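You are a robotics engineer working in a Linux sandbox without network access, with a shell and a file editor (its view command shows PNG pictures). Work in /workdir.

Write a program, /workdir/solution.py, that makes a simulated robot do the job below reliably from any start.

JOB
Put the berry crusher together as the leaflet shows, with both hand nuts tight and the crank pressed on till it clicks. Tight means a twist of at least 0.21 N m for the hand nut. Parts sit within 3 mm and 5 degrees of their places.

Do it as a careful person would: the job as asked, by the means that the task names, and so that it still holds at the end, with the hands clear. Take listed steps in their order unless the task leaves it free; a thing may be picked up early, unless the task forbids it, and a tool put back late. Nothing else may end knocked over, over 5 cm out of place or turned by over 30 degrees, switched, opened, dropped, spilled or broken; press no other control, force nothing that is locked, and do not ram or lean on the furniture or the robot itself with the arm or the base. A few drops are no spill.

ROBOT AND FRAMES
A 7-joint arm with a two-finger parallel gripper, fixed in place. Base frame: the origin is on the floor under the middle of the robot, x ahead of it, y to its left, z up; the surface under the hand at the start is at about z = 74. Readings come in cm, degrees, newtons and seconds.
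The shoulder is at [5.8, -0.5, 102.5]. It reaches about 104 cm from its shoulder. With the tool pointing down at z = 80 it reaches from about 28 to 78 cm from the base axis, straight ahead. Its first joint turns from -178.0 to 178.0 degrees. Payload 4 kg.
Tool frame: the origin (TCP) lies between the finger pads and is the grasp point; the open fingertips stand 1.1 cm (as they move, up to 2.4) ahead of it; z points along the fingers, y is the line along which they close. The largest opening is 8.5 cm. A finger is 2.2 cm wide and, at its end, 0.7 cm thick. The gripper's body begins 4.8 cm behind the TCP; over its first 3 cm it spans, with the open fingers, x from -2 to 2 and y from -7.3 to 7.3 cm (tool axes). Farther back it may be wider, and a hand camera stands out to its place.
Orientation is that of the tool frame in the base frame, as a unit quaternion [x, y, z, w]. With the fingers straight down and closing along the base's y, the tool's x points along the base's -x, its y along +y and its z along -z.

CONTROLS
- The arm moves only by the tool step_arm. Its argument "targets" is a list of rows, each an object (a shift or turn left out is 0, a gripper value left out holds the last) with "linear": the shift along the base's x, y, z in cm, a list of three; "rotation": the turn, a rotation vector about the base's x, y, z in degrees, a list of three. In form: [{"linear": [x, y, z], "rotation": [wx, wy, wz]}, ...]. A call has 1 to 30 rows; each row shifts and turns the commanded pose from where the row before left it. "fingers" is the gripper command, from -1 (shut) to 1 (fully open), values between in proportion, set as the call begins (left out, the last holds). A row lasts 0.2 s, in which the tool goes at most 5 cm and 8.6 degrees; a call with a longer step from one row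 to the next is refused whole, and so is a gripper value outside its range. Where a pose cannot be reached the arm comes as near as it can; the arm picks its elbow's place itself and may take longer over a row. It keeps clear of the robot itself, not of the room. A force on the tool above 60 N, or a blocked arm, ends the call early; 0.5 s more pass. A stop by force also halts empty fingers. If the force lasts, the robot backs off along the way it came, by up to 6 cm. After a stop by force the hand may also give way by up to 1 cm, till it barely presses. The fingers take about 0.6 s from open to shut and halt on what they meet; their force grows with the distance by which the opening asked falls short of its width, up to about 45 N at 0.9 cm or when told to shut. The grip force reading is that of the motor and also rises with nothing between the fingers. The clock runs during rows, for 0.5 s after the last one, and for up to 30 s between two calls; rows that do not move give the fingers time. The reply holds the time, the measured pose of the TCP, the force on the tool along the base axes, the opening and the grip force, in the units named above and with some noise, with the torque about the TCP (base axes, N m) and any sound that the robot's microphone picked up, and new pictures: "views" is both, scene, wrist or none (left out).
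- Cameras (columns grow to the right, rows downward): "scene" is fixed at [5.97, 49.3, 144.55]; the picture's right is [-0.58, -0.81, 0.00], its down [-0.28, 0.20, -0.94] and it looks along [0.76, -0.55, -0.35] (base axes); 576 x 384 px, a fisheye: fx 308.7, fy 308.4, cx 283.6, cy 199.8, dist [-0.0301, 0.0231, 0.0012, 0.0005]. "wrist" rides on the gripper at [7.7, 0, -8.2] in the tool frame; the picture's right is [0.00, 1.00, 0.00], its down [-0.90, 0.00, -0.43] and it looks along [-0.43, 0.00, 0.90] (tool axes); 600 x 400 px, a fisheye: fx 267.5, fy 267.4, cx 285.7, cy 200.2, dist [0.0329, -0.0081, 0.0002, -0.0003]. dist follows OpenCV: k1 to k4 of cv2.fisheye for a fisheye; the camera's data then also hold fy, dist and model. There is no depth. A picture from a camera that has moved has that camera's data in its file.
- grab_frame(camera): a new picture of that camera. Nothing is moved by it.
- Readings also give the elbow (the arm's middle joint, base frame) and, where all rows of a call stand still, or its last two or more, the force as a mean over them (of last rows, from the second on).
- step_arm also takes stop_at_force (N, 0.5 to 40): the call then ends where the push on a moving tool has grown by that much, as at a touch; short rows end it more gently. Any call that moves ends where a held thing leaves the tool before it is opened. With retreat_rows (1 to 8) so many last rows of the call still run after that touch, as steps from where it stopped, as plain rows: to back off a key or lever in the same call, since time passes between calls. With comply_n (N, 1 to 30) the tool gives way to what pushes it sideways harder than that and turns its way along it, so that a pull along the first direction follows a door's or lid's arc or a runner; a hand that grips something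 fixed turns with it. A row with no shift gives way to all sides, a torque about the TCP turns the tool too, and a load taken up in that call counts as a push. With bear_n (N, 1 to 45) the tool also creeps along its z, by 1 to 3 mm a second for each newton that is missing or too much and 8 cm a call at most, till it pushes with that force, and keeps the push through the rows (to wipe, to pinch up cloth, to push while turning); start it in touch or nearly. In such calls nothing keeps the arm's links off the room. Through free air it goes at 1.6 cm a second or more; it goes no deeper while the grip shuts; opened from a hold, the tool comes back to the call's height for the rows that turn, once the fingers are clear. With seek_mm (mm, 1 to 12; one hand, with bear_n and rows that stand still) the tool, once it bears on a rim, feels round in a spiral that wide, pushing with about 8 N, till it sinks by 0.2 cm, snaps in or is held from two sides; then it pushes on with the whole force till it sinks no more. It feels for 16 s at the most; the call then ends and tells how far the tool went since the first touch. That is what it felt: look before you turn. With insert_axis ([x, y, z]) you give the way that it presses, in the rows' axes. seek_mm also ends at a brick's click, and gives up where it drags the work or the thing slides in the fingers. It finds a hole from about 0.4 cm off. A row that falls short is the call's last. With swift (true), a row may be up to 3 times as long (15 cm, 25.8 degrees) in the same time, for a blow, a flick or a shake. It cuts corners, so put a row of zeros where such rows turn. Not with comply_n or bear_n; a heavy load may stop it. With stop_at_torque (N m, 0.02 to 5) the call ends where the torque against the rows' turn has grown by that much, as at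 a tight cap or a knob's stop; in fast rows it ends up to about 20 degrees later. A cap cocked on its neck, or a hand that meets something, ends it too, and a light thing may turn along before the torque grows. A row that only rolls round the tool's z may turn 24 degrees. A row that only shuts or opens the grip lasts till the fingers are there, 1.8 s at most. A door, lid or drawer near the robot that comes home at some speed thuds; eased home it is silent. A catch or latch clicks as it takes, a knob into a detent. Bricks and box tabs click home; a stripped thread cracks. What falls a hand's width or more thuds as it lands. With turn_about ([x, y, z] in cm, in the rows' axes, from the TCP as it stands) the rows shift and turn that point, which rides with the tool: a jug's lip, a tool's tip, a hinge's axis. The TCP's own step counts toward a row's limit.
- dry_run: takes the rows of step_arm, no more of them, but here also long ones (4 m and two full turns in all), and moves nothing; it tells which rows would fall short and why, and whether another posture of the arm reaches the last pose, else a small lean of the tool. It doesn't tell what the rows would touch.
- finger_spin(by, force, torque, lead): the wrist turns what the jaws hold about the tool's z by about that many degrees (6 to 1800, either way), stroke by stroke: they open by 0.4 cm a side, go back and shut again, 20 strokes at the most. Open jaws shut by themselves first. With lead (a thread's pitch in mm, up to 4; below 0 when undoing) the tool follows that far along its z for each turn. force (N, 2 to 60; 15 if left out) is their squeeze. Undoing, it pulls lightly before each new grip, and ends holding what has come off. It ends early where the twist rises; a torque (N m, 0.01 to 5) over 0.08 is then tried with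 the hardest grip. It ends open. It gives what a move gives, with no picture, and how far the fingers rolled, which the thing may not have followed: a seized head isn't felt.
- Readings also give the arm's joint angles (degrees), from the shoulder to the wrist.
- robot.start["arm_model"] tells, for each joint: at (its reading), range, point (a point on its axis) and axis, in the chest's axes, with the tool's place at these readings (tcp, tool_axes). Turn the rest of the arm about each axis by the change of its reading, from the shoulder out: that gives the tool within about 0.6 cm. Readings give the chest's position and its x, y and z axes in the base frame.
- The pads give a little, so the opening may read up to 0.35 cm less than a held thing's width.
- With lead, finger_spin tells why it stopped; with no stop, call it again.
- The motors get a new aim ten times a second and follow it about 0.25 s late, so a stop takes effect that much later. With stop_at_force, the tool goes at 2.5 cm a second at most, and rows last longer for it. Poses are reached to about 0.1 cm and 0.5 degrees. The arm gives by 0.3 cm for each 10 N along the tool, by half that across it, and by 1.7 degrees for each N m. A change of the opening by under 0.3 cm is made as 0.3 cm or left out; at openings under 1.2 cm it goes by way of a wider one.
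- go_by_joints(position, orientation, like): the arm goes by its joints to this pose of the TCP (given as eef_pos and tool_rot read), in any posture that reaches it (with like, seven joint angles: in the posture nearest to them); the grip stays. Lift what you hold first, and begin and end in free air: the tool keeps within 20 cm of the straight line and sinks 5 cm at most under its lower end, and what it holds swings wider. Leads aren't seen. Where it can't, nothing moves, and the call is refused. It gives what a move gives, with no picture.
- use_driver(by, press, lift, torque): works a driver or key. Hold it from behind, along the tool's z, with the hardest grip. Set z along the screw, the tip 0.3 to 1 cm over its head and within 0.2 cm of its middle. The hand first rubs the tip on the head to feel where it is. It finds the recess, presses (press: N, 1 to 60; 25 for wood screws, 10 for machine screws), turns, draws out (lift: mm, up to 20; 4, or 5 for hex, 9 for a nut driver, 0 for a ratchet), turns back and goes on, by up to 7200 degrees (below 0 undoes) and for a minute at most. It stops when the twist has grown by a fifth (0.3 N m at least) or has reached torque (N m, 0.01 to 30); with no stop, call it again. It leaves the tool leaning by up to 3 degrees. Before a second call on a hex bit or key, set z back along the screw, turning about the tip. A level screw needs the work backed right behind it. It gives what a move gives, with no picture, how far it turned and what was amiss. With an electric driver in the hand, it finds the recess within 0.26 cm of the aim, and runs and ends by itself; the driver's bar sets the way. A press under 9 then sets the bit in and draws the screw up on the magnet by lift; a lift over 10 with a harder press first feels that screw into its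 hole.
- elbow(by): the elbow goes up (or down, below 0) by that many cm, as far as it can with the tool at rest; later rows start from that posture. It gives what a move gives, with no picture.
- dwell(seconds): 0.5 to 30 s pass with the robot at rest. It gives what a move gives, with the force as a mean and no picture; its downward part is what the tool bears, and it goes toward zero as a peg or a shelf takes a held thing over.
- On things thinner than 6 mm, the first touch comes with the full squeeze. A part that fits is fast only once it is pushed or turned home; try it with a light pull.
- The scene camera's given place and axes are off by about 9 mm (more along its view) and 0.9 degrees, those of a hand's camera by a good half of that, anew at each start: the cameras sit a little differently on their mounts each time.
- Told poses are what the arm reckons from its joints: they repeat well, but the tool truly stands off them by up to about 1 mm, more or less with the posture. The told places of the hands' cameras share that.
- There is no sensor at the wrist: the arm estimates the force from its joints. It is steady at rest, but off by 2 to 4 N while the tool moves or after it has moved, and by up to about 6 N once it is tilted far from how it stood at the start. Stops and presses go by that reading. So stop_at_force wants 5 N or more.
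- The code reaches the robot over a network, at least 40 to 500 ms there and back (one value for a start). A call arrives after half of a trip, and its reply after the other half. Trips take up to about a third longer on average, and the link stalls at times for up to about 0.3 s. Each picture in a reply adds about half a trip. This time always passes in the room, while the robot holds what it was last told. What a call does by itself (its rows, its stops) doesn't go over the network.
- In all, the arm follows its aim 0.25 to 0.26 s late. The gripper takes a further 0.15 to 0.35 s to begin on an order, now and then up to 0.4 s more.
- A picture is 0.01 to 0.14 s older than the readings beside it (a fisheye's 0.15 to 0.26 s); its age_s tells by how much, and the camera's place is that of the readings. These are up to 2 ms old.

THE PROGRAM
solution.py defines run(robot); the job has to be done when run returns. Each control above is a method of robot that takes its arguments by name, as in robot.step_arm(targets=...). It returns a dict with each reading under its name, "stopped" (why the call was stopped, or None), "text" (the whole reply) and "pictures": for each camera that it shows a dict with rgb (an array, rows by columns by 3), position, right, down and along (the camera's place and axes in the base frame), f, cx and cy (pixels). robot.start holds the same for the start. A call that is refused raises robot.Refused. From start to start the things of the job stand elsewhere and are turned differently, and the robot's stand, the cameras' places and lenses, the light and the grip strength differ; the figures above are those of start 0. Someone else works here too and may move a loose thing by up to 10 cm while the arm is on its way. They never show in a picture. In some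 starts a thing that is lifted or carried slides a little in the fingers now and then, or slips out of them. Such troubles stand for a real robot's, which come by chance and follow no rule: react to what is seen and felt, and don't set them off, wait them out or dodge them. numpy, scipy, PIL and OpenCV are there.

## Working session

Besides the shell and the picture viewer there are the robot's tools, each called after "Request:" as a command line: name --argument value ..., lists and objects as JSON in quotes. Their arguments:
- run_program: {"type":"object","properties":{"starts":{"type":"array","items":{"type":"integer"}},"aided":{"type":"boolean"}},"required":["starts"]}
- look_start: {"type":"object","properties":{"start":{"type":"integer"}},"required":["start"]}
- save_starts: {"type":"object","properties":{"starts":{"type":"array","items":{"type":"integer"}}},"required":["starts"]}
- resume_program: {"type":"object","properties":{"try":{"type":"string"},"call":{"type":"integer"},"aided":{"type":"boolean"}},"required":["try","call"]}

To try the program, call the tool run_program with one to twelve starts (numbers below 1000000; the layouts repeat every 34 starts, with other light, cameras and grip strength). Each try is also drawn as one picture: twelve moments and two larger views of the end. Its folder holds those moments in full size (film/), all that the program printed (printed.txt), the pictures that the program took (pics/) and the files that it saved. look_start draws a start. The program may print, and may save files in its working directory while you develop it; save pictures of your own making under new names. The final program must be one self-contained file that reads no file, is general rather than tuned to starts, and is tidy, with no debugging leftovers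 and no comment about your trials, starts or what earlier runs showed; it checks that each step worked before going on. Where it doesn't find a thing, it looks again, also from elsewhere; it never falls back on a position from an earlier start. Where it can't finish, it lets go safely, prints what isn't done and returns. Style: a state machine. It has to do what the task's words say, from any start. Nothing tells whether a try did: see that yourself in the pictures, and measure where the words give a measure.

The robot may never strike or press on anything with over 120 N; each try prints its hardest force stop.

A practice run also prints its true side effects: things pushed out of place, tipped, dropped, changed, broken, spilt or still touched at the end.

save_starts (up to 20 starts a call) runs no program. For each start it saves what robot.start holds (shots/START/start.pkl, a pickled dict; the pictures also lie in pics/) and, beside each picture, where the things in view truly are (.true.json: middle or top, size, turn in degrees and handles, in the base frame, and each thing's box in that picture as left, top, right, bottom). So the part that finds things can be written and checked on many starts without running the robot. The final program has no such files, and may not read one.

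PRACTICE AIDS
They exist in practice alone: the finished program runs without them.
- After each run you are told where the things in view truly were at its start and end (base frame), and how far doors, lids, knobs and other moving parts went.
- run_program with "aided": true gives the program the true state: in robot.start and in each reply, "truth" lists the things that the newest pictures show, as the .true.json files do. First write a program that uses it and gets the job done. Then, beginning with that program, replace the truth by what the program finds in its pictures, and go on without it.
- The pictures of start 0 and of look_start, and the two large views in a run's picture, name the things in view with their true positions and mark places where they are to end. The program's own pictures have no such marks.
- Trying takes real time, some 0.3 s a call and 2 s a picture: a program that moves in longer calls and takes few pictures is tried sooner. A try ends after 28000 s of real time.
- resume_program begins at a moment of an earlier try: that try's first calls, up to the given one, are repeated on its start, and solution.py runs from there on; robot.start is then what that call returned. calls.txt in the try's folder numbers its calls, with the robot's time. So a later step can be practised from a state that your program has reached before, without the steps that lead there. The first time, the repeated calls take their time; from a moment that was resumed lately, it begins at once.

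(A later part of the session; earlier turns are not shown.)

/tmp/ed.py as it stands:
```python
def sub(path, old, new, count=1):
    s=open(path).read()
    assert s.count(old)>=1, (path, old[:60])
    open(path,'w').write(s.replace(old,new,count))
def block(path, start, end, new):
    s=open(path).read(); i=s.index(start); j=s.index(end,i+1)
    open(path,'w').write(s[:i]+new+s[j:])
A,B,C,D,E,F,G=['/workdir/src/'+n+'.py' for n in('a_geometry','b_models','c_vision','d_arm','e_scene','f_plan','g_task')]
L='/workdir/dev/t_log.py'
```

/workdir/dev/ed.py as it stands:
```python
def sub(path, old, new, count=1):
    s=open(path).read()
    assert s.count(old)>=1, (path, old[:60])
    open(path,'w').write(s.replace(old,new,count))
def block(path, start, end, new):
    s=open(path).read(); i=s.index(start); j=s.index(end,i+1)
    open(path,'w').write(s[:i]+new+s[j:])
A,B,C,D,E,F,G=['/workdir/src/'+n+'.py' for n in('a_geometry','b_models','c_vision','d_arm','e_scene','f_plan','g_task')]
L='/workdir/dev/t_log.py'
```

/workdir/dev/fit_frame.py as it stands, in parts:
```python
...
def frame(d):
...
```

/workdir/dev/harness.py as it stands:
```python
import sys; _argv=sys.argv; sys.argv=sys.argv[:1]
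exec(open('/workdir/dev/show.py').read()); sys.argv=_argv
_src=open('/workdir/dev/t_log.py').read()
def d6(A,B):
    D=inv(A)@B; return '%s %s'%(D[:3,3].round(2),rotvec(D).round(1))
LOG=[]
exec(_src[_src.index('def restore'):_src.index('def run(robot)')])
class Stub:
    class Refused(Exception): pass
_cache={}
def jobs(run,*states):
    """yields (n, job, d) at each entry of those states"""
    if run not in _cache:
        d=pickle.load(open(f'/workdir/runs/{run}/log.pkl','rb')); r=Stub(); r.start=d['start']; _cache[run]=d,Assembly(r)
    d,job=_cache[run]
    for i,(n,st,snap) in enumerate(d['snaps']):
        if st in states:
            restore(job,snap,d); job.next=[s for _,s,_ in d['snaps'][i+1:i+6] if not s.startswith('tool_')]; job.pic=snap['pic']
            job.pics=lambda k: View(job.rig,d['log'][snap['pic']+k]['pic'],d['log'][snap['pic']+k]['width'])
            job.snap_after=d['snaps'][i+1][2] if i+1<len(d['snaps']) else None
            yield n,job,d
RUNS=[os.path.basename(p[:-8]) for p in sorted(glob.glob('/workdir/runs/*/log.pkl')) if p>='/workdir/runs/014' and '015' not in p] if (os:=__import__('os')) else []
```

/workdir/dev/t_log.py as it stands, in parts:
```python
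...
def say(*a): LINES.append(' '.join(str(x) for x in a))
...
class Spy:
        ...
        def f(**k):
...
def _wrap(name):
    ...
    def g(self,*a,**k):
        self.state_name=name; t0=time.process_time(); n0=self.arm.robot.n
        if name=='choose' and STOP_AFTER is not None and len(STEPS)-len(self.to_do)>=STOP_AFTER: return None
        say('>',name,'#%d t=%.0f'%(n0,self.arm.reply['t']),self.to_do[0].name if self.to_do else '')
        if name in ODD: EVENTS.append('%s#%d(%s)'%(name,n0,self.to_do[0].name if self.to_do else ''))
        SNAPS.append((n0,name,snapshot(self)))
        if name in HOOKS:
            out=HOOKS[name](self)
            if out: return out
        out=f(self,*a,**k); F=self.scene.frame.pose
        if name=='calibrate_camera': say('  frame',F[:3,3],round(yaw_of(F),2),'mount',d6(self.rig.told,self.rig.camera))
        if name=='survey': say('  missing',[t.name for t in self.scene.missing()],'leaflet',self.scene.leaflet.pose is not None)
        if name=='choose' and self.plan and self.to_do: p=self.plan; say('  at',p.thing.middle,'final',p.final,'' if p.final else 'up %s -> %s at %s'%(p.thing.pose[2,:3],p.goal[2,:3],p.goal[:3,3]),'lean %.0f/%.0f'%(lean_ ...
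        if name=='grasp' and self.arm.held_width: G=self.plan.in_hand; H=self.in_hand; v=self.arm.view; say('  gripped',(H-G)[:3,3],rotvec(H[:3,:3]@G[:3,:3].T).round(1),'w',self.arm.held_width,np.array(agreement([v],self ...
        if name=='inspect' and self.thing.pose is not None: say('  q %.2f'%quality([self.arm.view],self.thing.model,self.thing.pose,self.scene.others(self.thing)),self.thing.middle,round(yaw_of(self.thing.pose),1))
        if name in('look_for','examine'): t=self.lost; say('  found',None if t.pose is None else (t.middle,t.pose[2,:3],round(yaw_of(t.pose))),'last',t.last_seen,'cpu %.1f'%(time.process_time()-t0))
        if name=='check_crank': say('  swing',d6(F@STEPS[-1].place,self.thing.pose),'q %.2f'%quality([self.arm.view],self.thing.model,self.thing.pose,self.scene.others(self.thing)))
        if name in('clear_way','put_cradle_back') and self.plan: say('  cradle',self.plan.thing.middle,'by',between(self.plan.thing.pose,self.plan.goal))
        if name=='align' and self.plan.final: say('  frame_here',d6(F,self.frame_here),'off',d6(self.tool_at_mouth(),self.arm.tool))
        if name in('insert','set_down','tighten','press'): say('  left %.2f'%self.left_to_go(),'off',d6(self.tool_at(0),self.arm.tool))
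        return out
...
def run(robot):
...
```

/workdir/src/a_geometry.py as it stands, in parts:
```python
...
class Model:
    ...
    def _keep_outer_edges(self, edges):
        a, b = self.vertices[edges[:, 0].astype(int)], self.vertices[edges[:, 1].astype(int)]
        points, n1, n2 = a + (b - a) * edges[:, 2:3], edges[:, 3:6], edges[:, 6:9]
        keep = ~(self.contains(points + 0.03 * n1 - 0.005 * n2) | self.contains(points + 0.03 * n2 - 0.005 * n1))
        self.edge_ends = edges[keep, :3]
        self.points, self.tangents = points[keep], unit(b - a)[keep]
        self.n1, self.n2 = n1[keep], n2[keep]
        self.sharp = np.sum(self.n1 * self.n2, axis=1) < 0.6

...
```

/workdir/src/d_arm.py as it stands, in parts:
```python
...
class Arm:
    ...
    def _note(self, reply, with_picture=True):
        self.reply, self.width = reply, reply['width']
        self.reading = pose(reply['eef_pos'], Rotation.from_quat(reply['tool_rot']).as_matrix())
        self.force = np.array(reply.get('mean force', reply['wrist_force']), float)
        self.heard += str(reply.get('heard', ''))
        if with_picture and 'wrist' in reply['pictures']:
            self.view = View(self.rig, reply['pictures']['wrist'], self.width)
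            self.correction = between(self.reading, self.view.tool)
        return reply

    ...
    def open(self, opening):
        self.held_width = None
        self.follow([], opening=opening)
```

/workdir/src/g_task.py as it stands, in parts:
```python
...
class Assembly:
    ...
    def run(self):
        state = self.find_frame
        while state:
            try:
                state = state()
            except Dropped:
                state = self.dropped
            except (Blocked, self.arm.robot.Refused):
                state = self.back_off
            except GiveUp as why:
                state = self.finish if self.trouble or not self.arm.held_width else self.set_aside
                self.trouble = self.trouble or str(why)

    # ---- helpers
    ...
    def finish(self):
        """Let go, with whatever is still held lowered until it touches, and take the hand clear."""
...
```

Request:
run_program --starts '[252,253,254,265,266,267,268,269]'

```text
start 252: the program ran to its end; ended at 1217 s after 285 calls; force stops 0; side effects: none; picture: runs/040_start252/film.png
truly, at the start (base frame, cm): brass bearing middle [75.6, 25.8, 75.7], turned -4.0 degrees; brass bearing middle [63.9, 11.2, 75.7], turned -78.0 degrees; brass bearing middle [64.3, -22.9, 75.7], turned 5.0 degrees; brass bearing middle [70.9, -24.4, 75.7], turned -76.0 degrees; splash board middle [53.3, 35.9, 77.6], turned 19.0 degrees; splash board middle [54.7, 31.8, 77.6], turned 19.0 degrees; long drive roller middle [56.4, -31.8, 77.2], turned 1.0 degrees; black idle roller middle [48.8, -31.0, 77.2], turned 1.0 degrees; keeper bar middle [48.5, -16.3, 74.9], turned 150.0 degrees; keeper bar middle [73.3, 18.1, 74.9], turned -125.0 degrees; red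 hopper middle [50.7, 11.4, 77.6], turned 3.0 degrees; hand nut middle [49.3, -42.7, 75.3], turned 38.0 degrees; hand nut middle [50.3, -8.5, 75.3], turned 14.0 degrees; red crank middle [50.0, -54.1, 79.6], turned -54.0 degrees; roller cradle middle [52.6, -30.9, 75.8], turned -89.0 degrees; crank rest middle [49.0, -52.8, 77.9], turned -54.0 degrees
truly, at the end (base frame, cm): brass bearing middle [61.7, -13.3, 83.5], turned -90.0 degrees; brass bearing middle [66.4, -13.3, 83.5], turned -90.0 degrees; splash board middle [69.5, -8.0, 82.4], turned -90.0 degrees; splash board middle [58.5, -8.1, 82.4], turned -90.0 degrees; long drive roller middle [61.7, -8.9, 83.5], turned -1.0 degrees; black idle roller middle [66.4, -8.1, 83.5], turned 0.0 degrees; keeper bar middle [64.1, -13.4, 85.2], turned 90.0 degrees; red hopper middle [64.1, -8.0, 88.8], turned -90.0 degrees; hand nut middle [63.9, -13.3, 87.5], turned -165.0 degrees; red crank middle [61.6, -19.7, 80.8], turned 1.0 degrees; roller cradle middle [52.5, -30.9, 75.8], turned -88.0 degrees; leaflet middle [95.4, -13.9, 87.3], turned -78.0 degrees
The berry crusher is put together.
left 0 cpu 158 slid#21(bearing 0.14 0) dropped#66(board) look_for#67(board) slid#83(board 0.42 0) look_for#88(board) dropped#103(board) look_for#104(board) look_for#114(board) slid#143(board 0.17 2) slid#156(board 0.12 1) slid#170(board 0.27 0) slid#265(hopper 0.15 0)

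start 253: the program ran to its end; ended at 962 s after 219 calls; force stops 0; side effects: none; picture: runs/040_start253/film.png
truly, at the start (base frame, cm): brass bearing middle [60.4, 5.8, 75.7], turned 162.0 degrees; brass bearing middle [40.5, -18.1, 75.7], turned 42.0 degrees; brass bearing middle [47.6, -21.1, 75.7], turned -93.0 degrees; brass bearing middle [35.3, -24.3, 75.7], turned 84.0 degrees; splash board middle [46.0, 40.8, 77.6], turned -4.0 degrees; splash board middle [45.7, 36.4, 77.6], turned -4.0 degrees; long drive roller middle [53.7, -35.5, 77.2], turned 0.0 degrees; black idle roller middle [46.1, -34.5, 77.2], turned 0.0 degrees; keeper bar middle [36.8, -46.0, 74.9], turned 175.0 degrees; keeper bar middle [58.5, 17.4, 74.9], turned -144.0 degrees; red hopper middle [42.6, 16.3, 77.6], turned -10.0 degrees; hand nut middle [35.3, -3.3, 75.3], turned 11.0 degrees; hand nut middle [60.1, 28.6, 75.3], turned 56.0 degrees; red crank middle [45.7, -54.2, 79.6], turned -62.0 degrees; leaflet middle [76.4, -3.2, 87.3], turned -91.0 degrees
truly, at the end (base frame, cm): brass bearing middle [51.7, -13.3, 83.5], turned 90.0 degrees; brass bearing middle [56.3, -13.3, 83.5], turned 90.0 degrees; splash board middle [48.5, -8.0, 82.4], turned -90.0 degrees; long drive roller middle [51.6, -8.9, 83.5], turned 0.0 degrees; black idle roller middle [56.4, -8.1, 83.5], turned 0.0 degrees; keeper bar middle [54.0, -13.4, 85.2], turned -90.0 degrees; red hopper middle [54.1, -8.0, 88.8], turned -90.0 degrees; hand nut middle [54.1, -13.4, 87.5], turned -58.0 degrees; red crank middle [51.6, -19.7, 80.8], turned 3.0 degrees; roller cradle middle [50.0, -34.5, 75.8], turned -90.0 degrees; leaflet middle [76.4, -3.2, 87.3], turned -91.0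 degrees
The berry crusher is put together.
left 0 cpu 71 slid#70(board 0.17 0) slid#94(idle roller 0.62 0) slid#106(drive roller 0.06 0) withdraw#125(keeper) look_for#127(keeper) slid#170(nut 0.26 0) slid#199(hopper 0.15 0)

start 254: the program ran to its end; ended at 1023 s after 259 calls; force stops 0; side effects: none; picture: runs/040_start254/film.png
truly, at the start (base frame, cm): brass bearing middle [71.6, 46.9, 75.7], turned 10.0 degrees; brass bearing middle [50.3, 11.2, 75.7], turned -46.0 degrees; brass bearing middle [50.9, 5.6, 75.7], turned -70.0 degrees; brass bearing middle [51.1, -14.4, 75.7], turned -112.0 degrees; splash board middle [57.1, 45.0, 77.6], turned 4.0 degrees; splash board middle [57.4, 40.6, 77.6], turned 4.0 degrees; long drive roller middle [74.9, -17.8, 77.2], turned 17.0 degrees; black idle roller middle [67.4, -19.1, 77.2], turned 17.0 degrees; keeper bar middle [59.8, -14.2, 74.9], turned 1.0 degrees; keeper bar middle [50.5, 51.8, 74.9], turned -89.0 degrees; red hopper middle [55.3, 26.9, 77.6], turned -10.0 degrees; hand nut middle [51.0, -1.9, 75.3], turned 28.0 degrees; hand nut middle [84.5, 25.5, 75.3], turned 156.0 degrees; red crank middle [53.0, -27.2, 79.6], turned -117.0 degrees; crank rest middle [53.8, -25.8, 77.9], turned -117.0 degrees; roller cradle middle [71.1, -18.0, 75.8], turned -73.0 degrees
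truly, at the end (base frame, cm): brass bearing middle [61.7, -3.3, 83.5], turned -90.0 degrees; brass bearing middle [61.7, 7.3, 83.5], turned -90.0 degrees; brass bearing middle [66.4, 7.3, 83.5], turned -90.0 degrees; brass bearing middle [66.4, -3.3, 83.5], turned -90.0 degrees; splash board middle [58.5, 2.0, 82.4], turned 90.0 degrees; splash board middle [69.5, 2.0, 82.4], turned 90.0 degrees; long drive roller middle [61.7, 1.1, 83.5], turned -180.0 degrees; black idle roller middle [66.4, 2.0, 83.5], turned -180.0 degrees; keeper bar middle [64.1, -3.4, 85.2], turned 90.0 degrees; keeper bar middle [64.1, 7.3, 85.2], turned -90.0 degrees; red hopper middle [64.1, 2.0, 88.8], turned -90.0 degrees; hand nut middle [64.0, 7.4, 87.5], turned 116.0 degrees; hand nut middle [63.9, -3.3, 87.5], turned 140.0 degrees; red crank middle [61.7, -9.7, 80.8], turned 177.0 degrees; roller cradle middle [71.0, -18.0, 75.8], turned -73.0 degrees; crank rest middle [53.8, -25.8, 77.9], turned -117.0 degrees
The berry crusher is put together.
left 0 cpu 69 slid#21(bearing 0.43 0) slid#92(board 0.38 35) set_aside#92(board) slid#93(board 1.23 3) slid#104(board 0.02 0) slid#129(drive roller 0.06 0) withdraw#190(nut) look_for#192(nut) slid#219(nut 0.19 1) slid#237(hopper 0.53 0)

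start 265: the program ran to its end; ended at 1175 s after 275 calls; force stops 0; side effects: none; picture: runs/040_start265/film.png
truly, at the start (base frame, cm): brass bearing middle [74.4, 25.6, 75.7], turned -56.0 degrees; brass bearing middle [73.6, 7.5, 75.7], turned 177.0 degrees; brass bearing middle [52.0, -6.8, 75.7], turned -35.0 degrees; brass bearing middle [82.1, -14.6, 75.7], turned -2.0 degrees; splash board middle [60.8, 40.3, 77.6], turned 21.0 degrees; splash board middle [62.4, 36.2, 77.6], turned 21.0 degrees; long drive roller middle [62.3, -34.1, 77.2], turned 8.0 degrees; black idle roller middle [54.6, -34.2, 77.2], turned 8.0 degrees; keeper bar middle [51.8, -22.1, 74.9], turned 89.0 degrees; keeper bar middle [52.3, 3.4, 74.9], turned -86.0 degrees; red hopper middle [57.4, 18.1, 77.6], turned 11.0 degrees; hand nut middle [51.0, -12.7, 75.3], turned 78.0 degrees; hand nut middle [50.4, 39.7, 75.3], turned -179.0 degrees; red crank middle [55.9, -52.0, 79.6], turned -55.0 degrees
truly, at the end (base frame, cm): brass bearing middle [66.4, -13.3, 83.5], turned -90.0 degrees; brass bearing middle [61.7, -13.3, 83.5], turned -90.0 degrees; splash board middle [69.5, -8.1, 82.4], turned -90.0 degrees; long drive roller middle [61.7, -8.9, 83.5], turned 0.0 degrees; black idle roller middle [66.4, -8.1, 83.5], turned 0.0 degrees; keeper bar middle [64.1, -13.3, 85.2], turned 90.0 degrees; red hopper middle [64.1, -8.0, 88.8], turned -90.0 degrees; hand nut middle [64.0, -13.2, 87.5], turned 85.0 degrees; red crank middle [61.7, -19.7, 80.8], turned 11.0 degrees; roller cradle middle [58.4, -33.6, 75.8], turned -82.0 degrees; crank rest middle [55.0, -50.6, 77.9], turned -55.0 degrees
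The berry crusher is put together.
left 0 cpu 196 dropped#44(bearing) look_for#45(bearing) dropped#82(bearing) look_for#83(bearing) slid#119(board 0.28 0) slid#131(board 0.46 0) slid#205(nut 0.15 1) dropped#223(hopper) look_for#224(hopper) dropped#237(hopper) look_for#238(hopper) slid#254(hopper 0.14 0)

start 266: the program ran to its end; ended at 1001 s after 211 calls; force stops 0; side effects: none; picture: runs/040_start266/film.png
truly, at the start (base frame, cm): brass bearing middle [62.1, 19.2, 75.7], turned 128.0 degrees; brass bearing middle [69.1, 23.9, 75.7], turned -69.0 degrees; brass bearing middle [41.3, -2.4, 75.7], turned -4.0 degrees; brass bearing middle [57.6, -33.4, 75.7], turned 178.0 degrees; splash board middle [44.5, 54.0, 77.6], turned -17.0 degrees; splash board middle [43.2, 49.8, 77.6], turned -17.0 degrees; long drive roller middle [52.7, -19.3, 77.2], turned 9.0 degrees; black idle roller middle [45.1, -19.5, 77.2], turned 9.0 degrees; keeper bar middle [62.0, -10.6, 74.9], turned -139.0 degrees; keeper bar middle [69.9, 35.3, 74.9], turned 100.0 degrees; red hopper middle [46.6, 27.8, 77.6], turned -1.0 degrees; hand nut middle [37.0, -18.0, 75.3], turned 176.0 degrees; hand nut middle [58.0, 43.1, 75.3], turned 62.0 degrees; red crank middle [37.4, -38.2, 79.6], turned -87.0 degrees; crank rest middle [37.4, -36.6, 77.9], turned -87.0 degrees; roller cradle middle [48.9, -18.8, 75.8], turned -81.0 degrees
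truly, at the end (base frame, cm): brass bearing middle [51.7, 12.3, 83.5], turned 90.0 degrees; brass bearing middle [56.4, 12.3, 83.5], turned -90.0 degrees; brass bearing middle [51.7, 1.7, 83.5], turned -90.0 degrees; brass bearing middle [56.4, 1.7, 83.5], turned -90.0 degrees; splash board middle [48.5, 7.1, 82.4], turned 90.0 degrees; splash board middle [59.5, 7.1, 82.4], turned 90.0 degrees; long drive roller middle [51.7, 6.1, 83.5], turned 0.0 degrees; black idle roller middle [56.3, 7.1, 83.5], turned -180.0 degrees; keeper bar middle [54.1, 1.7, 85.2], turned -90.0 degrees; keeper bar middle [54.1, 12.3, 85.2], turned 90.0 degrees; red hopper middle [54.1, 7.0, 88.8], turned -90.0 degrees; hand nut middle [53.9, 1.7, 87.5], turned 176.0 degrees; hand nut middle [54.1, 12.3, 87.5], turned 12.0 degrees; red crank middle [51.6, -4.7, 80.8], turned 8.0 degrees; roller cradle middle [48.8, -18.8, 75.8], turned -81.0 degrees; leaflet middle [78.7, -2.9, 87.3], turned -93.0 degrees
The berry crusher is put together.
left 0 cpu 72 slid#83(board 0.07 0) slid#109(drive roller 0.08 0) withdraw#129(keeper) look_for#131(keeper) slid#190(hopper 0.13 0)

start 267: the program ran to its end; ended at 880 s after 191 calls; force stops 0; side effects: none; picture: runs/040_start267/film.png
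truly, at the start (base frame, cm): brass bearing middle [69.3, 13.7, 75.7], turned 159.0 degrees; brass bearing middle [50.0, 1.6, 75.7], turned 153.0 degrees; brass bearing middle [54.5, -32.2, 75.7], turned 2.0 degrees; brass bearing middle [45.1, -1.1, 75.7], turned -14.0 degrees; splash board middle [48.9, 21.3, 77.6], turned 29.0 degrees; splash board middle [51.0, 17.5, 77.6], turned 29.0 degrees; long drive roller middle [60.8, -45.0, 77.2], turned -1.0 degrees; black idle roller middle [53.2, -43.9, 77.2], turned -1.0 degrees; keeper bar middle [43.9, -25.3, 74.9], turned 29.0 degrees; keeper bar middle [73.1, 21.9, 74.9], turned -152.0 degrees; red hopper middle [67.0, -3.9, 77.6], turned 68.0 degrees; hand nut middle [46.7, -50.0, 75.3], turned -109.0 degrees; hand nut middle [39.9, 18.6, 75.3], turned 173.0 degrees; red crank middle [47.9, -65.0, 79.6], turned -114.0 degrees; board stand middle [49.9, 19.4, 75.2], turned -61.0 degrees
truly, at the end (base frame, cm): brass bearing middle [61.3, -23.3, 83.5], turned 90.0 degrees; brass bearing middle [56.6, -23.3, 83.5], turned -90.0 degrees; splash board middle [64.5, -18.1, 82.4], turned -90.0 degrees; splash board middle [53.5, -18.0, 82.4], turned -90.0 degrees; long drive roller middle [56.6, -18.9, 83.5], turned 0.0 degrees; black idle roller middle [61.3, -18.0, 83.5], turned -1.0 degrees; keeper bar middle [59.0, -23.3, 85.2], turned 90.0 degrees; red hopper middle [59.1, -18.0, 88.8], turned 90.0 degrees; hand nut middle [58.9, -23.4, 87.5], turned -131.0 degrees; red crank middle [56.6, -29.7, 80.8], turned 178.0 degrees; roller cradle middle [57.1, -43.9, 75.8], turned -91.0 degrees; leaflet middle [92.7, -25.6, 87.3], turned -84.0 degrees
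The berry crusher is put together.
left 0 cpu 50 slid#67(board 0.07 1) slid#79(board 0.12 0) slid#102(drive roller 0.04 0) slid#113(keeper 0.22 0) slid#171(hopper 0.19 0)

start 268: the program ran to its end; ended at 939 s after 214 calls; force stops 0; side effects: none; picture: runs/040_start268/film.png
truly, at the start (base frame, cm): brass bearing middle [44.2, 6.6, 75.7], turned 15.0 degrees; brass bearing middle [52.4, 45.3, 75.7], turned -15.0 degrees; brass bearing middle [43.5, -8.9, 75.7], turned 109.0 degrees; brass bearing middle [41.7, 0.2, 75.7], turned -161.0 degrees; splash board middle [50.6, 38.7, 77.6], turned 14.0 degrees; splash board middle [51.6, 34.4, 77.6], turned 14.0 degrees; long drive roller middle [65.5, -32.8, 77.2], turned 4.0 degrees; black idle roller middle [57.9, -32.3, 77.2], turned 4.0 degrees; keeper bar middle [58.1, -19.7, 74.9], turned -99.0 degrees; keeper bar middle [63.7, 14.6, 74.9], turned 139.0 degrees; red hopper middle [47.6, 20.6, 77.6], turned 3.0 degrees; hand nut middle [50.1, -36.6, 75.3], turned 23.0 degrees; hand nut middle [70.8, 36.8, 75.3], turned 44.0 degrees; red crank middle [43.0, -35.1, 79.6], turned -89.0 degrees; board stand middle [51.1, 36.5, 75.2], turned -76.0 degrees
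truly, at the end (base frame, cm): brass bearing middle [56.7, -8.3, 83.5], turned 90.0 degrees; brass bearing middle [61.4, -8.3, 83.5], turned -90.0 degrees; long drive roller middle [56.7, -3.9, 83.5], turned 0.0 degrees; black idle roller middle [61.4, -3.1, 83.5], turned 0.0 degrees; keeper bar middle [59.1, -8.3, 85.2], turned -90.0 degrees; red hopper middle [59.1, -3.0, 88.8], turned -90.0 degrees; hand nut middle [59.1, -8.3, 87.5], turned -4.0 degrees; red crank middle [56.7, -14.7, 80.8], turned 8.0 degrees; roller cradle middle [61.7, -32.0, 75.8], turned -86.0 degrees; crank rest middle [43.0, -33.5, 77.9], turned -89.0 degrees; leaflet middle [85.0, 0.1, 87.3], turned -91.0 degrees
The berry crusher is put together.
left 0 cpu 65 look_for#162(nut)

start 269: the program ran to its end; ended at 1177 s after 286 calls; force stops 0; side effects: none; picture: runs/040_start269/film.png
truly, at the start (base frame, cm): brass bearing middle [40.6, -30.8, 75.7], turned 59.0 degrees; brass bearing middle [11.5, -50.4, 75.7], turned -27.0 degrees; brass bearing middle [30.5, -29.3, 75.7], turned 17.0 degrees; brass bearing middle [43.1, -58.6, 75.7], turned -115.0 degrees; splash board middle [71.2, -10.7, 77.6], turned -48.0 degrees; splash board middle [68.0, -13.7, 77.6], turned -48.0 degrees; long drive roller middle [19.2, -62.3, 77.2], turned -47.0 degrees; black idle roller middle [14.8, -56.0, 77.2], turned -47.0 degrees; keeper bar middle [19.0, -39.5, 74.9], turned -94.0 degrees; keeper bar middle [64.9, -0.8, 74.9], turned -57.0 degrees; red hopper middle [48.9, -17.0, 77.6], turned -43.0 degrees; hand nut middle [30.3, -70.7, 75.3], turned 39.0 degrees; hand nut middle [55.8, -27.7, 75.3], turned 151.0 degrees; red crank middle [-1.1, -62.8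, 79.6], turned -143.0 degrees; crank rest middle [0.1, -61.8, 77.9], turned -143.0 degrees
truly, at the end (base frame, cm): brass bearing middle [34.2, -45.9, 83.5], turned -135.0 degrees; brass bearing middle [37.5, -49.3, 83.5], turned -135.0 degrees; splash board middle [35.7, -40.0, 82.4], turned -135.0 degrees; long drive roller middle [37.2, -42.9, 83.5], turned -45.0 degrees; black idle roller middle [41.2, -45.6, 83.5], turned -45.0 degrees; keeper bar middle [35.9, -47.7, 85.2], turned -135.0 degrees; keeper bar middle [43.4, -40.2, 85.2], turned -135.0 degrees; red hopper middle [39.7, -43.9, 88.8], turned -135.0 degrees; hand nut middle [35.8, -47.6, 87.5], turned -175.0 degrees; hand nut middle [43.3, -40.0, 87.5], turned 95.0 degrees; red crank middle [29.5, -50.5, 80.8], turned -38.0 degrees; roller cradle middle [17.4, -58.8, 75.8], turned -138.0 degrees; leaflet middle [59.8, -62.6, 87.3], turned -138.0 degrees; crank rest middle [0.1, -61.8, 77.9], turned -143.0 degrees
The berry crusher is put together.
left 0 cpu 164 dropped#35(bearing) look_for#36(bearing) slid#51(bearing 0.31 0) slid#62(bearing 0.16 0) dropped#74(bearing) look_for#75(bearing) slid#100(bearing 0.38 0) slid#111(bearing 0.25 1) slid#123(bearing 0.30 1) slid#146(board 0.09 0) slid#158(board 0.07 0) slid#193(keeper 0.22 0) slid#265(hopper 0.13 0)
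```

```bash
cd /workdir; cp -r src /tmp/src_040; grep -n "edge_ends\|\.force\b" -r src dev/t_*.py dev/harness.py dev/show.py dev/lib.py | head; python3 - <<'EOF'
exec(open('/workdir/dev/ed.py').read())
sub(A,"        self.edge_ends = edges[keep, :3]\n","")
sub(D,"        self.force = np.array(reply.get('mean force', reply['wrist_force']), float)\n","")
sub(G,"""        while state:
""","""        while state != self.finish:
""")
sub(G,"""            except GiveUp as why:
                state = self.finish if self.trouble or not self.arm.held_width else self.set_aside
                self.trouble = self.trouble or str(why)
""","""            except Exception as why:  # GiveUp, or anything unforeseen: put down what is held, and end
                state = self.finish if self.trouble or not self.arm.held_width else self.set_aside
                self.trouble = self.trouble or str(why) or 'an unforeseen fault'
        self.finish()
""")
sub('/workdir/dev/t_log.py',"""        out=f(self,*a,**k); F=self.scene.frame.pose
""","""        try: out=f(self,*a,**k)
        except Exception as e:
            if not isinstance(e,(Dropped,Blocked,GiveUp)): say(traceback.format_exc()[-900:]); EVENTS.append('EXCEPTION(%r)'%e)
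            else: say('  raised',repr(e))
            raise
        F=self.scene.frame.pose
""")
EOF
./build.sh dev/t_log.py; for r in 040_start252 040_start265 040_start254 040_start269; do echo == $r; grep -A1 -E "> (look_for|examine|choose|dropped)" runs/$r/log.txt | grep -E "found|final False|dropped" | cut -c1-200; done
```

```text
src/a_geometry.py:159:        self.edge_ends = edges[keep, :3]
src/d_arm.py:135:        self.force = np.array(reply.get('mean force', reply['wrist_force']), float)
== 040_start252
> dropped #66 t=188 board
  found (array([67.86, 17.79, 74.14]), array([ 1., -0., -0.]), -146) last [65.72 -2.61 92.63] cpu 27.0
  found (array([67.81, 17.41, 75.2 ]), array([0.94, 0.01, 0.34]), -122) last [65.72 -2.61 92.63] cpu 9.7
  found (array([67.83, 17.45, 74.14]), array([1., 0., 0.]), 47) last [67.81 17.41 75.2 ] cpu 5.3
  found (array([67.8 , 17.45, 75.2 ]), array([-0.94, -0.01,  0.33]), 59) last [67.81 17.41 75.2 ] cpu 15.5
  at [73.21 18.16 74.87] final False up [ 0. -0.  1.] -> [0. 0. 1.] at [65.36 35.57 73.91] lean 6/6 cpu 1.5
> dropped #103 t=362 board
  found (array([73.57, 18.11, 74.87]), array([0., 0., 1.]), 51) last [72.85 18.57 78.75] cpu 1.7
  found (array([73.61, 18.14, 74.86]), array([-0.,  0.,  1.]), -129) last [72.85 18.57 78.75] cpu 16.0
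  found (array([67.63, 17.17, 74.14]), array([1., 0., 0.]), -145) last [67.8  17.45 75.2 ] cpu 7.8
  found (array([67.62, 17.15, 74.14]), array([1., 0., 0.]), -123) last [67.8  17.45 75.2 ] cpu 15.4
  at [73.61 18.14 74.86] final False up [-0.  0.  1.] -> [0. 0. 1.] at [65.86 35.07 73.91] lean 0/0 cpu 0.3
  at [67.62 17.15 74.14] final False up [1. 0. 0.] -> [ 0. -1.  0.] at [73.38 19.04 79.09] lean 36/54 cpu 4.4
  at [71.4  17.09 79.09] final False up [ 0. -1.  0.] -> [0. 0. 1.] at [67.42 10.08 73.91] lean 36/54 cpu 0.6
== 040_start265
  at [ 81.96 -14.62  75.6 ] final False up [ 0. -0.  1.] -> [0. 0. 1.] at [ 69.88 -22.5   73.9 ] lean 12/12 cpu 3.4
> dropped #44 t=137 bearing
  found (array([ 81.84, -14.91,  75.6 ]), array([-0., -0.,  1.]), -176) last [ 80.99 -14.53  79.55] cpu 1.5
  found (array([ 81.8 , -14.94,  75.61]), array([-0.,  0.,  1.]), 3) last [ 80.99 -14.53  79.55] cpu 13.4
  at [ 81.8  -14.94  75.61] final False up [-0.  0.  1.] -> [0. 0. 1.] at [ 69.88 -22.5   73.9 ] lean 12/12 cpu 3.7
  at [51.86 -6.72 75.62] final False up [0. 0. 1.] -> [0. 0. 1.] at [66.38  6.   73.9 ] lean 0/0 cpu 2.5
> dropped #82 t=264 bearing
  found (array([51.95, -6.79, 75.62]), array([-0., -0.,  1.]), 146) last [51.85 -6.86 89.38] cpu 40.0
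  found (array([51.98, -6.83, 75.61]), array([-0.,  0.,  1.]), 145) last [51.85 -6.86 89.38] cpu 22.9
  at [51.98 -6.83 75.61] final False up [-0.  0.  1.] -> [0. 0. 1.] at [66.38  6.   73.9 ] lean 0/0 cpu 4.0
> dropped #223 t=1000 hopper
  found (array([58.56, 18.42, 77.5 ]), array([-0.,  0.,  1.]), 101) last [57.68 17.22 94.65] cpu 1.4
  found (array([58.54, 18.38, 77.5 ]), array([-0.,  0.,  1.]), 101) last [57.68 17.22 94.65] cpu 18.1
> dropped #237 t=1060 hopper
  found (array([60.38, 18.7 , 77.5 ]), array([0., 0., 1.]), 102) last [59.67 15.75 94.79] cpu 1.0
  found (array([60.39, 18.69, 77.5 ]), array([-0., -0.,  1.]), -78) last [59.67 15.75 94.79] cpu 20.7
== 040_start254
  at [71.64 46.91 75.78] final False up [ 0. -0.  1.] -> [0. 0. 1.] at [68.03 27.45 74.04] lean 24/24 cpu 0.3
  at [84.75 25.51 75.32] final False up [0. 0. 1.] -> [0. 0. 1.] at [69.95 22.42 74.03] lean 24/24 cpu 1.6
  found (array([77.23, 23.8 , 75.33]), array([ 0., -0.,  1.]), 20) last [70.1  22.52 75.33] cpu 1.1
  found (array([77.21, 23.78, 75.3 ]), array([0., 0., 1.]), 20) last [70.1  22.52 75.33] cpu 10.1
  at [77.21 23.78 75.3 ] final False up [0. 0. 1.] -> [0. 0. 1.] at [69.95 22.42 74.03] lean 12/12 cpu 1.9
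== 040_start269
> dropped #35 t=106 bearing
  found (array([ 30.24, -50.85,  75.71]), array([0., 0., 1.]), 27) last [ 34.72 -49.84  94.14] cpu 32.5
  found (array([ 30.32, -50.89,  75.7 ]), array([-0.,  0.,  1.]), 27) last [ 34.72 -49.84  94.14] cpu 20.9
  at [ 40.56 -30.8   75.7 ] final False up [0. 0. 1.] -> [0. 0. 1.] at [ 48.36 -32.86  73.99] lean 0/0 cpu 0.8
> dropped #74 t=252 bearing
  found (array([ 49.61, -25.45,  75.64]), array([ 0.97, -0.14, -0.21]), -29) last [ 47.59 -33.7   94.2 ] cpu 26.6
  found (array([ 49.65, -25.42,  75.69]), array([-0.96,  0.12, -0.24]), 158) last [ 47.59 -33.7   94.2 ] cpu 17.5
  at [ 30.32 -50.89  75.7 ] final False up [-0.  0.  1.] -> [0. 0. 1.] at [ 31.73 -55.82  74.  ] lean 12/12 cpu 2.4
  at [ 49.65 -25.42  75.69] final False up [-0.96  0.12 -0.24] -> [-1. -0.  0.] at [ 48.89 -33.68  74.98] lean 32/24 cpu 1.4
  at [ 50.13 -32.5   74.98] final False up [-1. -0.  0.] -> [0. 0. 1.] at [ 50.13 -32.5   73.98] lean 42/48 cpu 0.5
  at [ 30.08 -70.69  75.31] final False up [-0. -0.  1.] -> [0. 0. 1.] at [ 31.3  -57.64  74.  ] lean 6/6 cpu 0.8
```

Request:
run_program --starts '[304,305,306,307,308,309,310,315]'

```text
start 304: the program ran to its end; ended at 879 s after 200 calls; force stops 0; side effects: none; picture: runs/041_start304/film.png
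truly, at the start (base frame, cm): brass bearing middle [62.2, 9.8, 75.7], turned -144.0 degrees; brass bearing middle [44.5, -6.0, 75.7], turned 100.0 degrees; brass bearing middle [65.9, -26.1, 75.7], turned -174.0 degrees; brass bearing middle [40.5, 7.5, 75.7], turned -115.0 degrees; splash board middle [57.0, 39.9, 77.6], turned -29.0 degrees; splash board middle [54.8, 36.0, 77.6], turned -29.0 degrees; long drive roller middle [58.3, -28.6, 77.2], turned -3.0 degrees; black idle roller middle [50.7, -27.3, 77.2], turned -3.0 degrees; keeper bar middle [43.2, -27.5, 74.9], turned -30.0 degrees; keeper bar middle [66.6, 18.8, 74.9], turned -3.0 degrees; red hopper middle [49.8, 23.3, 77.6], turned 82.0 degrees; hand nut middle [41.5, -53.0, 75.3], turned 154.0 degrees; hand nut middle [40.6, 2.7, 75.3], turned -170.0 degrees; red crank middle [57.2, -47.8, 79.6], turned -109.0 degrees; board stand middle [55.9, 37.9, 75.2], turned -119.0 degrees
truly, at the end (base frame, cm): brass bearing middle [56.7, -8.3, 83.5], turned 90.0 degrees; brass bearing middle [61.4, -8.3, 83.5], turned -90.0 degrees; long drive roller middle [56.7, -3.9, 83.5], turned 0.0 degrees; black idle roller middle [61.4, -2.9, 83.5], turned 0.0 degrees; keeper bar middle [59.1, -8.3, 85.2], turned 90.0 degrees; red hopper middle [59.1, -3.0, 88.8], turned 90.0 degrees; hand nut middle [58.9, -8.3, 87.5], turned 158.0 degrees; red crank middle [56.7, -14.7, 80.8], turned 176.0 degrees; roller cradle middle [54.6, -27.5, 75.8], turned -93.0 degrees; leaflet middle [85.1, -7.0, 87.3], turned -87.0 degrees
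The berry crusher is put together.
left 0 cpu 65 look_for#50(bearing) slid#132(keeper 0.04 0) slid#179(hopper 0.09 0)

start 305: the program ran to its end; ended at 907 s after 217 calls; force stops 0; side effects: none; picture: runs/041_start305/film.png
truly, at the start (base frame, cm): brass bearing middle [63.7, 31.9, 75.7], turned -180.0 degrees; brass bearing middle [38.5, 38.1, 75.7], turned 85.0 degrees; brass bearing middle [83.6, 2.5, 75.7], turned -178.0 degrees; brass bearing middle [72.8, 18.3, 75.7], turned 1.0 degrees; splash board middle [16.8, 47.6, 77.6], turned 24.0 degrees; splash board middle [18.5, 43.5, 77.6], turned 24.0 degrees; long drive roller middle [73.3, 2.0, 77.2], turned 47.0 degrees; black idle roller middle [67.4, -2.9, 77.2], turned 47.0 degrees; keeper bar middle [48.5, 11.2, 74.9], turned -128.0 degrees; keeper bar middle [51.3, 45.5, 74.9], turned -84.0 degrees; red hopper middle [29.1, 33.2, 77.6], turned 43.0 degrees; hand nut middle [55.6, 4.8, 75.3], turned 169.0 degrees; hand nut middle [38.7, 17.9, 75.3], turned -62.0 degrees; red crank middle [65.0, -13.1, 79.6], turned -47.0 degrees
truly, at the end (base frame, cm): brass bearing middle [49.0, 24.0, 83.5], turned 135.0 degrees; brass bearing middle [52.4, 27.3, 83.5], turned 135.0 degrees; brass bearing middle [56.6, 16.5, 83.5], turned 135.0 degrees; brass bearing middle [59.9, 19.8, 83.5], turned -45.0 degrees; splash board middle [58.3, 25.8, 82.4], turned -45.0 degrees; long drive roller middle [53.4, 19.6, 83.5], turned 45.0 degrees; black idle roller middle [56.1, 23.6, 83.5], turned 45.0 degrees; keeper bar middle [58.3, 18.2, 85.2], turned -45.0 degrees; keeper bar middle [50.8, 25.7, 85.2], turned -45.0 degrees; red hopper middle [54.5, 21.9, 88.8], turned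 -45.0 degrees; hand nut middle [58.1, 18.2, 87.5], turned 167.0 degrees; hand nut middle [50.7, 25.6, 87.5], turned -121.0 degrees; red crank middle [61.0, 11.9, 80.8], turned 50.0 degrees; roller cradle middle [70.0, -0.1, 75.8], turned -43.0 degrees; crank rest middle [63.9, -11.9, 77.9], turned -47.0 degrees
The berry crusher is put together.
left 0 cpu 55 slid#197(hopper 0.09 0)

start 306: the program ran to its end; ended at 880 s after 201 calls; force stops 0; side effects: none; picture: runs/041_start306/film.png
truly, at the start (base frame, cm): brass bearing middle [72.1, -2.8, 75.7], turned 60.0 degrees; brass bearing middle [63.4, 10.5, 75.7], turned 72.0 degrees; brass bearing middle [67.9, -24.9, 75.7], turned 83.0 degrees; brass bearing middle [41.9, -11.2, 75.7], turned -123.0 degrees; splash board middle [47.3, 40.4, 77.6], turned -36.0 degrees; splash board middle [44.8, 36.8, 77.6], turned -36.0 degrees; long drive roller middle [56.3, -26.4, 77.2], turned -14.0 degrees; black idle roller middle [49.2, -23.7, 77.2], turned -14.0 degrees; keeper bar middle [70.0, -15.5, 74.9], turned 179.0 degrees; keeper bar middle [56.5, 22.0, 74.9], turned -174.0 degrees; red hopper middle [45.6, 20.6, 77.6], turned 4.0 degrees; hand nut middle [44.3, -56.3, 75.3], turned 10.0 degrees; hand nut middle [64.9, 30.9, 75.3], turned -14.0 degrees; red crank middle [43.2, -42.1, 79.6], turned -72.0 degrees; roller cradle middle [53.0, -24.6, 75.8], turned -104.0 degrees; crank rest middle [42.7, -40.6, 77.9], turned -72.0 degrees
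truly, at the end (base frame, cm): brass bearing middle [56.7, -8.3, 83.5], turned 90.0 degrees; brass bearing middle [61.4, -8.3, 83.5], turned -89.0 degrees; splash board middle [53.5, -3.1, 82.4], turned -90.0 degrees; splash board middle [64.5, -3.1, 82.4], turned -90.0 degrees; long drive roller middle [56.6, -3.9, 83.5], turned 0.0 degrees; black idle roller middle [61.4, -3.0, 83.5], turned 0.0 degrees; keeper bar middle [59.1, -8.3, 85.2], turned -90.0 degrees; red hopper middle [59.1, -3.0, 88.8], turned -90.0 degrees; hand nut middle [59.0, -8.2, 87.5], turned 66.0 degrees; red crank middle [56.6, -14.7, 80.8], turned 99.0 degrees; roller cradle middle [51.8, -26.8, 75.8], turned -104.0 degrees; crank rest middle [42.7, -40.5, 77.9], turned -72.0 degrees; leaflet middle [90.4, 6.3, 87.3], turned -98.0 degrees
The berry crusher is put together.
left 0 cpu 65 slid#66(board 0.41 0) slid#124(keeper 0.08 0) slid#135(nut 0.30 1) slid#171(hopper 0.19 0) clear_way#175(crank) shift#181(crank)

start 307: the program ran to its end; ended at 1102 s after 262 calls; force stops 0; side effects: none; picture: runs/041_start307/film.png
truly, at the start (base frame, cm): brass bearing middle [74.6, -19.7, 75.7], turned -137.0 degrees; brass bearing middle [52.4, 6.3, 75.7], turned -36.0 degrees; brass bearing middle [56.5, -4.0, 75.7], turned 98.0 degrees; brass bearing middle [51.5, -11.6, 75.7], turned 10.0 degrees; splash board middle [59.7, 40.9, 77.6], turned 15.0 degrees; splash board middle [60.8, 36.6, 77.6], turned 15.0 degrees; long drive roller middle [64.7, -28.6, 77.2], turned -17.0 degrees; black idle roller middle [57.8, -25.3, 77.2], turned -17.0 degrees; keeper bar middle [79.2, -26.2, 74.9], turned -177.0 degrees; keeper bar middle [76.9, 24.7, 74.9],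 turned -17.0 degrees; red hopper middle [59.5, 20.0, 77.6], turned 9.0 degrees; hand nut middle [74.9, -37.5, 75.3], turned 83.0 degrees; hand nut middle [73.0, 10.9, 75.3], turned 155.0 degrees; red crank middle [52.4, -48.7, 79.6], turned -97.0 degrees; roller cradle middle [61.5, -26.5, 75.8], turned -107.0 degrees
truly, at the end (base frame, cm): brass bearing middle [66.7, 2.3, 83.5], turned -90.0 degrees; brass bearing middle [71.4, 2.3, 83.5], turned -90.0 degrees; brass bearing middle [71.4, -8.3, 83.5], turned 90.0 degrees; brass bearing middle [66.7, -8.3, 83.5], turned 90.0 degrees; splash board middle [63.5, -3.1, 82.4], turned -90.0 degrees; long drive roller middle [66.7, -3.9, 83.5], turned 0.0 degrees; black idle roller middle [71.4, -2.9, 83.5], turned 0.0 degrees; keeper bar middle [69.1, -8.4, 85.2], turned -90.0 degrees; keeper bar middle [69.1, 2.3, 85.2], turned -90.0 degrees; red hopper middle [69.1, -3.1, 88.8], turned -90.0 degrees; hand nut middle [69.0, -8.2, 87.5], turned 104.0 degrees; hand nut middle [69.0, 2.4, 87.5], turned 105.0 degrees; red crank middle [66.6, -14.7, 80.8], turned 175.0 degrees; roller cradle middle [61.3, -26.5, 75.8], turned -106.0 degrees; leaflet middle [93.7, -13.4, 87.3], turned -94.0 degrees
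The berry crusher is put together.
left 0 cpu 160 dropped#43(bearing) look_for#44(bearing) slid#91(board 0.98 0) dropped#209(hopper) look_for#210(hopper) dropped#224(hopper) look_for#225(hopper)

start 308: the program ran to its end; ended at 1034 s after 253 calls; force stops 0; side effects: none; picture: runs/041_start308/film.png
truly, at the start (base frame, cm): brass bearing middle [58.7, 20.7, 75.7], turned 97.0 degrees; brass bearing middle [60.7, 11.6, 75.7], turned -104.0 degrees; brass bearing middle [72.4, -14.4, 75.7], turned 155.0 degrees; brass bearing middle [47.0, -15.4, 75.7], turned 10.0 degrees; splash board middle [55.1, 34.8, 77.6], turned 7.0 degrees; splash board middle [55.6, 30.5, 77.6], turned 7.0 degrees; long drive roller middle [59.5, -31.5, 77.2], turned 4.0 degrees; black idle roller middle [51.9, -31.0, 77.2], turned 4.0 degrees; keeper bar middle [43.8, -29.0, 74.9], turned -150.0 degrees; keeper bar middle [70.5, 23.2, 74.9], turned 139.0 degrees; red hopper middle [47.8, 15.0, 77.6], turned 2.0 degrees; hand nut middle [71.6, -33.0, 75.3], turned 113.0 degrees; hand nut middle [76.2, 0.7, 75.3], turned 108.0 degrees; red crank middle [50.3, -46.2, 79.6], turned -86.0 degrees; crank rest middle [50.2, -44.6, 77.9], turned -86.0 degrees; roller cradle middle [55.7, -30.8, 75.8], turned -86.0 degrees
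truly, at the end (base frame, cm): brass bearing middle [61.4, -13.3, 83.5], turned -90.0 degrees; brass bearing middle [56.7, -13.3, 83.5], turned 90.0 degrees; splash board middle [64.5, -8.1, 82.4], turned -90.0 degrees; long drive roller middle [56.6, -8.9, 83.5], turned 0.0 degrees; black idle roller middle [61.4, -8.0, 83.5], turned 0.0 degrees; keeper bar middle [59.1, -13.3, 85.2], turned -90.0 degrees; red hopper middle [59.1, -8.0, 88.8], turned -90.0 degrees; hand nut middle [59.0, -13.2, 87.5], turned 86.0 degrees; red crank middle [56.6, -19.7, 80.8], turned 6.0 degrees; roller cradle middle [55.7, -33.2, 75.8], turned -86.0 degrees; crank rest middle [50.2, -44.6, 77.9], turned -86.0 degrees; leaflet middle [94.3, -9.1, 87.3], turned -94.0 degrees
The berry crusher is put together.
left 0 cpu 77 slid#45(bearing 0.26 0) slid#91(board 0.04 0) slid#116(idle roller 0.10 0) withdraw#176(nut) look_for#178(nut) clear_way#227(crank) shift#233(crank)

start 309: the program ran to its end; ended at 956 s after 217 calls; force stops 0; side effects: none; picture: runs/041_start309/film.png
truly, at the start (base frame, cm): brass bearing middle [70.7, -17.8, 75.7], turned 77.0 degrees; brass bearing middle [75.1, 20.4, 75.7], turned -132.0 degrees; brass bearing middle [48.1, -10.3, 75.7], turned -83.0 degrees; brass bearing middle [50.4, -3.1, 75.7], turned -118.0 degrees; splash board middle [52.6, 39.2, 77.6], turned 5.0 degrees; splash board middle [53.0, 34.8, 77.6], turned 5.0 degrees; long drive roller middle [63.6, -23.6, 77.2], turned -8.0 degrees; black idle roller middle [56.2, -21.6, 77.2], turned -8.0 degrees; keeper bar middle [48.9, -29.6, 74.9], turned 165.0 degrees; keeper bar middle [66.2, 28.1, 74.9], turned 2.0 degrees; red hopper middle [52.7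, 15.9, 77.6], turned 8.0 degrees; hand nut middle [46.0, -22.0, 75.3], turned -4.0 degrees; hand nut middle [75.0, 15.2, 75.3], turned -138.0 degrees; red crank middle [60.3, -45.3, 79.6], turned -56.0 degrees; board stand middle [52.8, 37.0, 75.2], turned -85.0 degrees
truly, at the end (base frame, cm): brass bearing middle [66.4, -8.3, 83.5], turned 90.0 degrees; brass bearing middle [61.7, -8.3, 83.5], turned 90.0 degrees; splash board middle [58.5, -3.1, 82.4], turned -90.0 degrees; long drive roller middle [61.6, -3.9, 83.5], turned 0.0 degrees; black idle roller middle [66.4, -3.1, 83.5], turned 0.0 degrees; keeper bar middle [64.1, -8.3, 85.2], turned -90.0 degrees; red hopper middle [64.1, -3.0, 88.8], turned -90.0 degrees; hand nut middle [63.9, -8.3, 87.5], turned 171.0 degrees; red crank middle [61.6, -14.7, 80.8], turned 27.0 degrees; roller cradle middle [59.2, -24.6, 75.8], turned -98.0 degrees; crank rest middle [59.4, -44.0, 77.9], turned -56.0 degrees; leaflet middle [89.7, -12.2, 87.3], turned -85.0 degrees
The berry crusher is put together.
left 0 cpu 50 slid#106(drive roller 0.11 0) clear_way#182(crank) shift#188(crank) slid#200(crank 0.08 0) shift#212()

start 310: the program ran to its end; ended at 917 s after 211 calls; force stops 0; side effects: none; picture: runs/041_start310/film.png
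truly, at the start (base frame, cm): brass bearing middle [47.1, -15.9, 75.7], turned 67.0 degrees; brass bearing middle [48.9, -10.6, 75.7], turned 45.0 degrees; brass bearing middle [73.6, -20.7, 75.7], turned 68.0 degrees; brass bearing middle [47.9, -3.4, 75.7], turned 26.0 degrees; splash board middle [63.7, 38.3, 77.6], turned -14.0 degrees; splash board middle [62.6, 34.0, 77.6], turned -14.0 degrees; long drive roller middle [70.6, -36.4, 77.2], turned -19.0 degrees; black idle roller middle [63.7, -33.0, 77.2], turned -19.0 degrees; keeper bar middle [50.6, -35.2, 74.9], turned -46.0 degrees; keeper bar middle [75.8, 5.1, 74.9], turned 8.0 degrees; red hopper middle [51.3, 13.7, 77.6], turned -10.0 degrees; hand nut middle [52.5, -28.5, 75.3], turned 177.0 degrees; hand nut middle [68.1, 7.1, 75.3], turned 87.0 degrees; red crank middle [57.0, -50.0, 79.6], turned -129.0 degrees
truly, at the end (base frame, cm): brass bearing middle [61.7, -13.3, 83.5], turned 90.0 degrees; brass bearing middle [66.4, -13.4, 83.5], turned 90.0 degrees; splash board middle [58.5, -8.1, 82.4], turned -90.0 degrees; splash board middle [69.5, -8.0, 82.4], turned -90.0 degrees; long drive roller middle [61.7, -9.0, 83.5], turned 180.0 degrees; black idle roller middle [66.4, -8.2, 83.5], turned 0.0 degrees; keeper bar middle [64.1, -13.3, 85.2], turned -90.0 degrees; keeper bar middle [64.1, -2.7, 85.2], turned 90.0 degrees; red hopper middle [64.1, -8.1, 88.8], turned -90.0 degrees; hand nut middle [63.9, -13.3, 87.5], turned 160.0 degrees; hand nut middle [64.1, -2.7, 87.5], turned 32.0 degrees; red crank middle [61.5, -19.8, 80.8], turned 180.0 degrees; roller cradle middle [67.3, -34.2, 75.8], turned -109.0 degrees; leaflet middle [92.1, -13.4, 87.3], turned -97.0 degrees; crank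 rest middle [58.0, -48.7, 77.9], turned -129.0 degrees
The berry crusher is put together.
left 0 cpu 77 look_for#50(bearing) slid#75(board 0.10 0) slid#179(hopper 0.10 0) slid#190(crank 0.06 0) shift#204(crank)

start 315: the program ran to its end; ended at 924 s after 216 calls; force stops 0; side effects: none; picture: runs/041_start315/film.png
truly, at the start (base frame, cm): brass bearing middle [45.5, 2.8, 75.7], turned -123.0 degrees; brass bearing middle [69.3, -9.4, 75.7], turned -86.0 degrees; brass bearing middle [43.8, -7.2, 75.7], turned 76.0 degrees; brass bearing middle [64.5, -29.9, 75.7], turned -69.0 degrees; splash board middle [47.0, 48.4, 77.6], turned 5.0 degrees; splash board middle [47.4, 44.0, 77.6], turned 5.0 degrees; long drive roller middle [56.9, -21.8, 77.2], turned 3.0 degrees; black idle roller middle [49.3, -21.2, 77.2], turned 3.0 degrees; keeper bar middle [65.9, -18.1, 74.9], turned 3.0 degrees; keeper bar middle [64.5, 32.7, 74.9], turned -123.0 degrees; red hopper middle [45.6, 23.7, 77.6], turned -1.0 degrees; hand nut middle [57.9, -41.0, 75.3], turned -166.0 degrees; hand nut middle [75.9, 28.6, 75.3], turned -120.0 degrees; red crank middle [44.4, -40.4, 79.6], turned -83.0 degrees; board stand middle [47.2, 46.2, 75.2], turned -85.0 degrees
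truly, at the end (base frame, cm): brass bearing middle [56.7, -3.3, 83.5], turned -90.0 degrees; brass bearing middle [61.4, -3.3, 83.5], turned 90.0 degrees; long drive roller middle [56.7, 1.1, 83.5], turned 0.0 degrees; black idle roller middle [61.4, 2.1, 83.5], turned -180.0 degrees; keeper bar middle [59.1, -3.3, 85.2], turned 90.0 degrees; red hopper middle [59.1, 2.0, 88.8], turned -90.0 degrees; hand nut middle [58.9, -3.4, 87.5], turned -149.0 degrees; red crank middle [56.7, -9.7, 80.8], turned 171.0 degrees; roller cradle middle [53.1, -23.1, 75.8], turned -87.0 degrees; leaflet middle [88.9, 1.1, 87.3], turned -109.0 degrees; crank rest middle [44.2, -38.8, 77.9], turned -83.0 degrees
The berry crusher is put together.
left 0 cpu 58 slid#81(board 0.03 0) slid#95(idle roller 0.08 0) slid#106(drive roller 0.10 0) slid#129(keeper 0.11 0) clear_way#191(crank) shift#196(crank)
```

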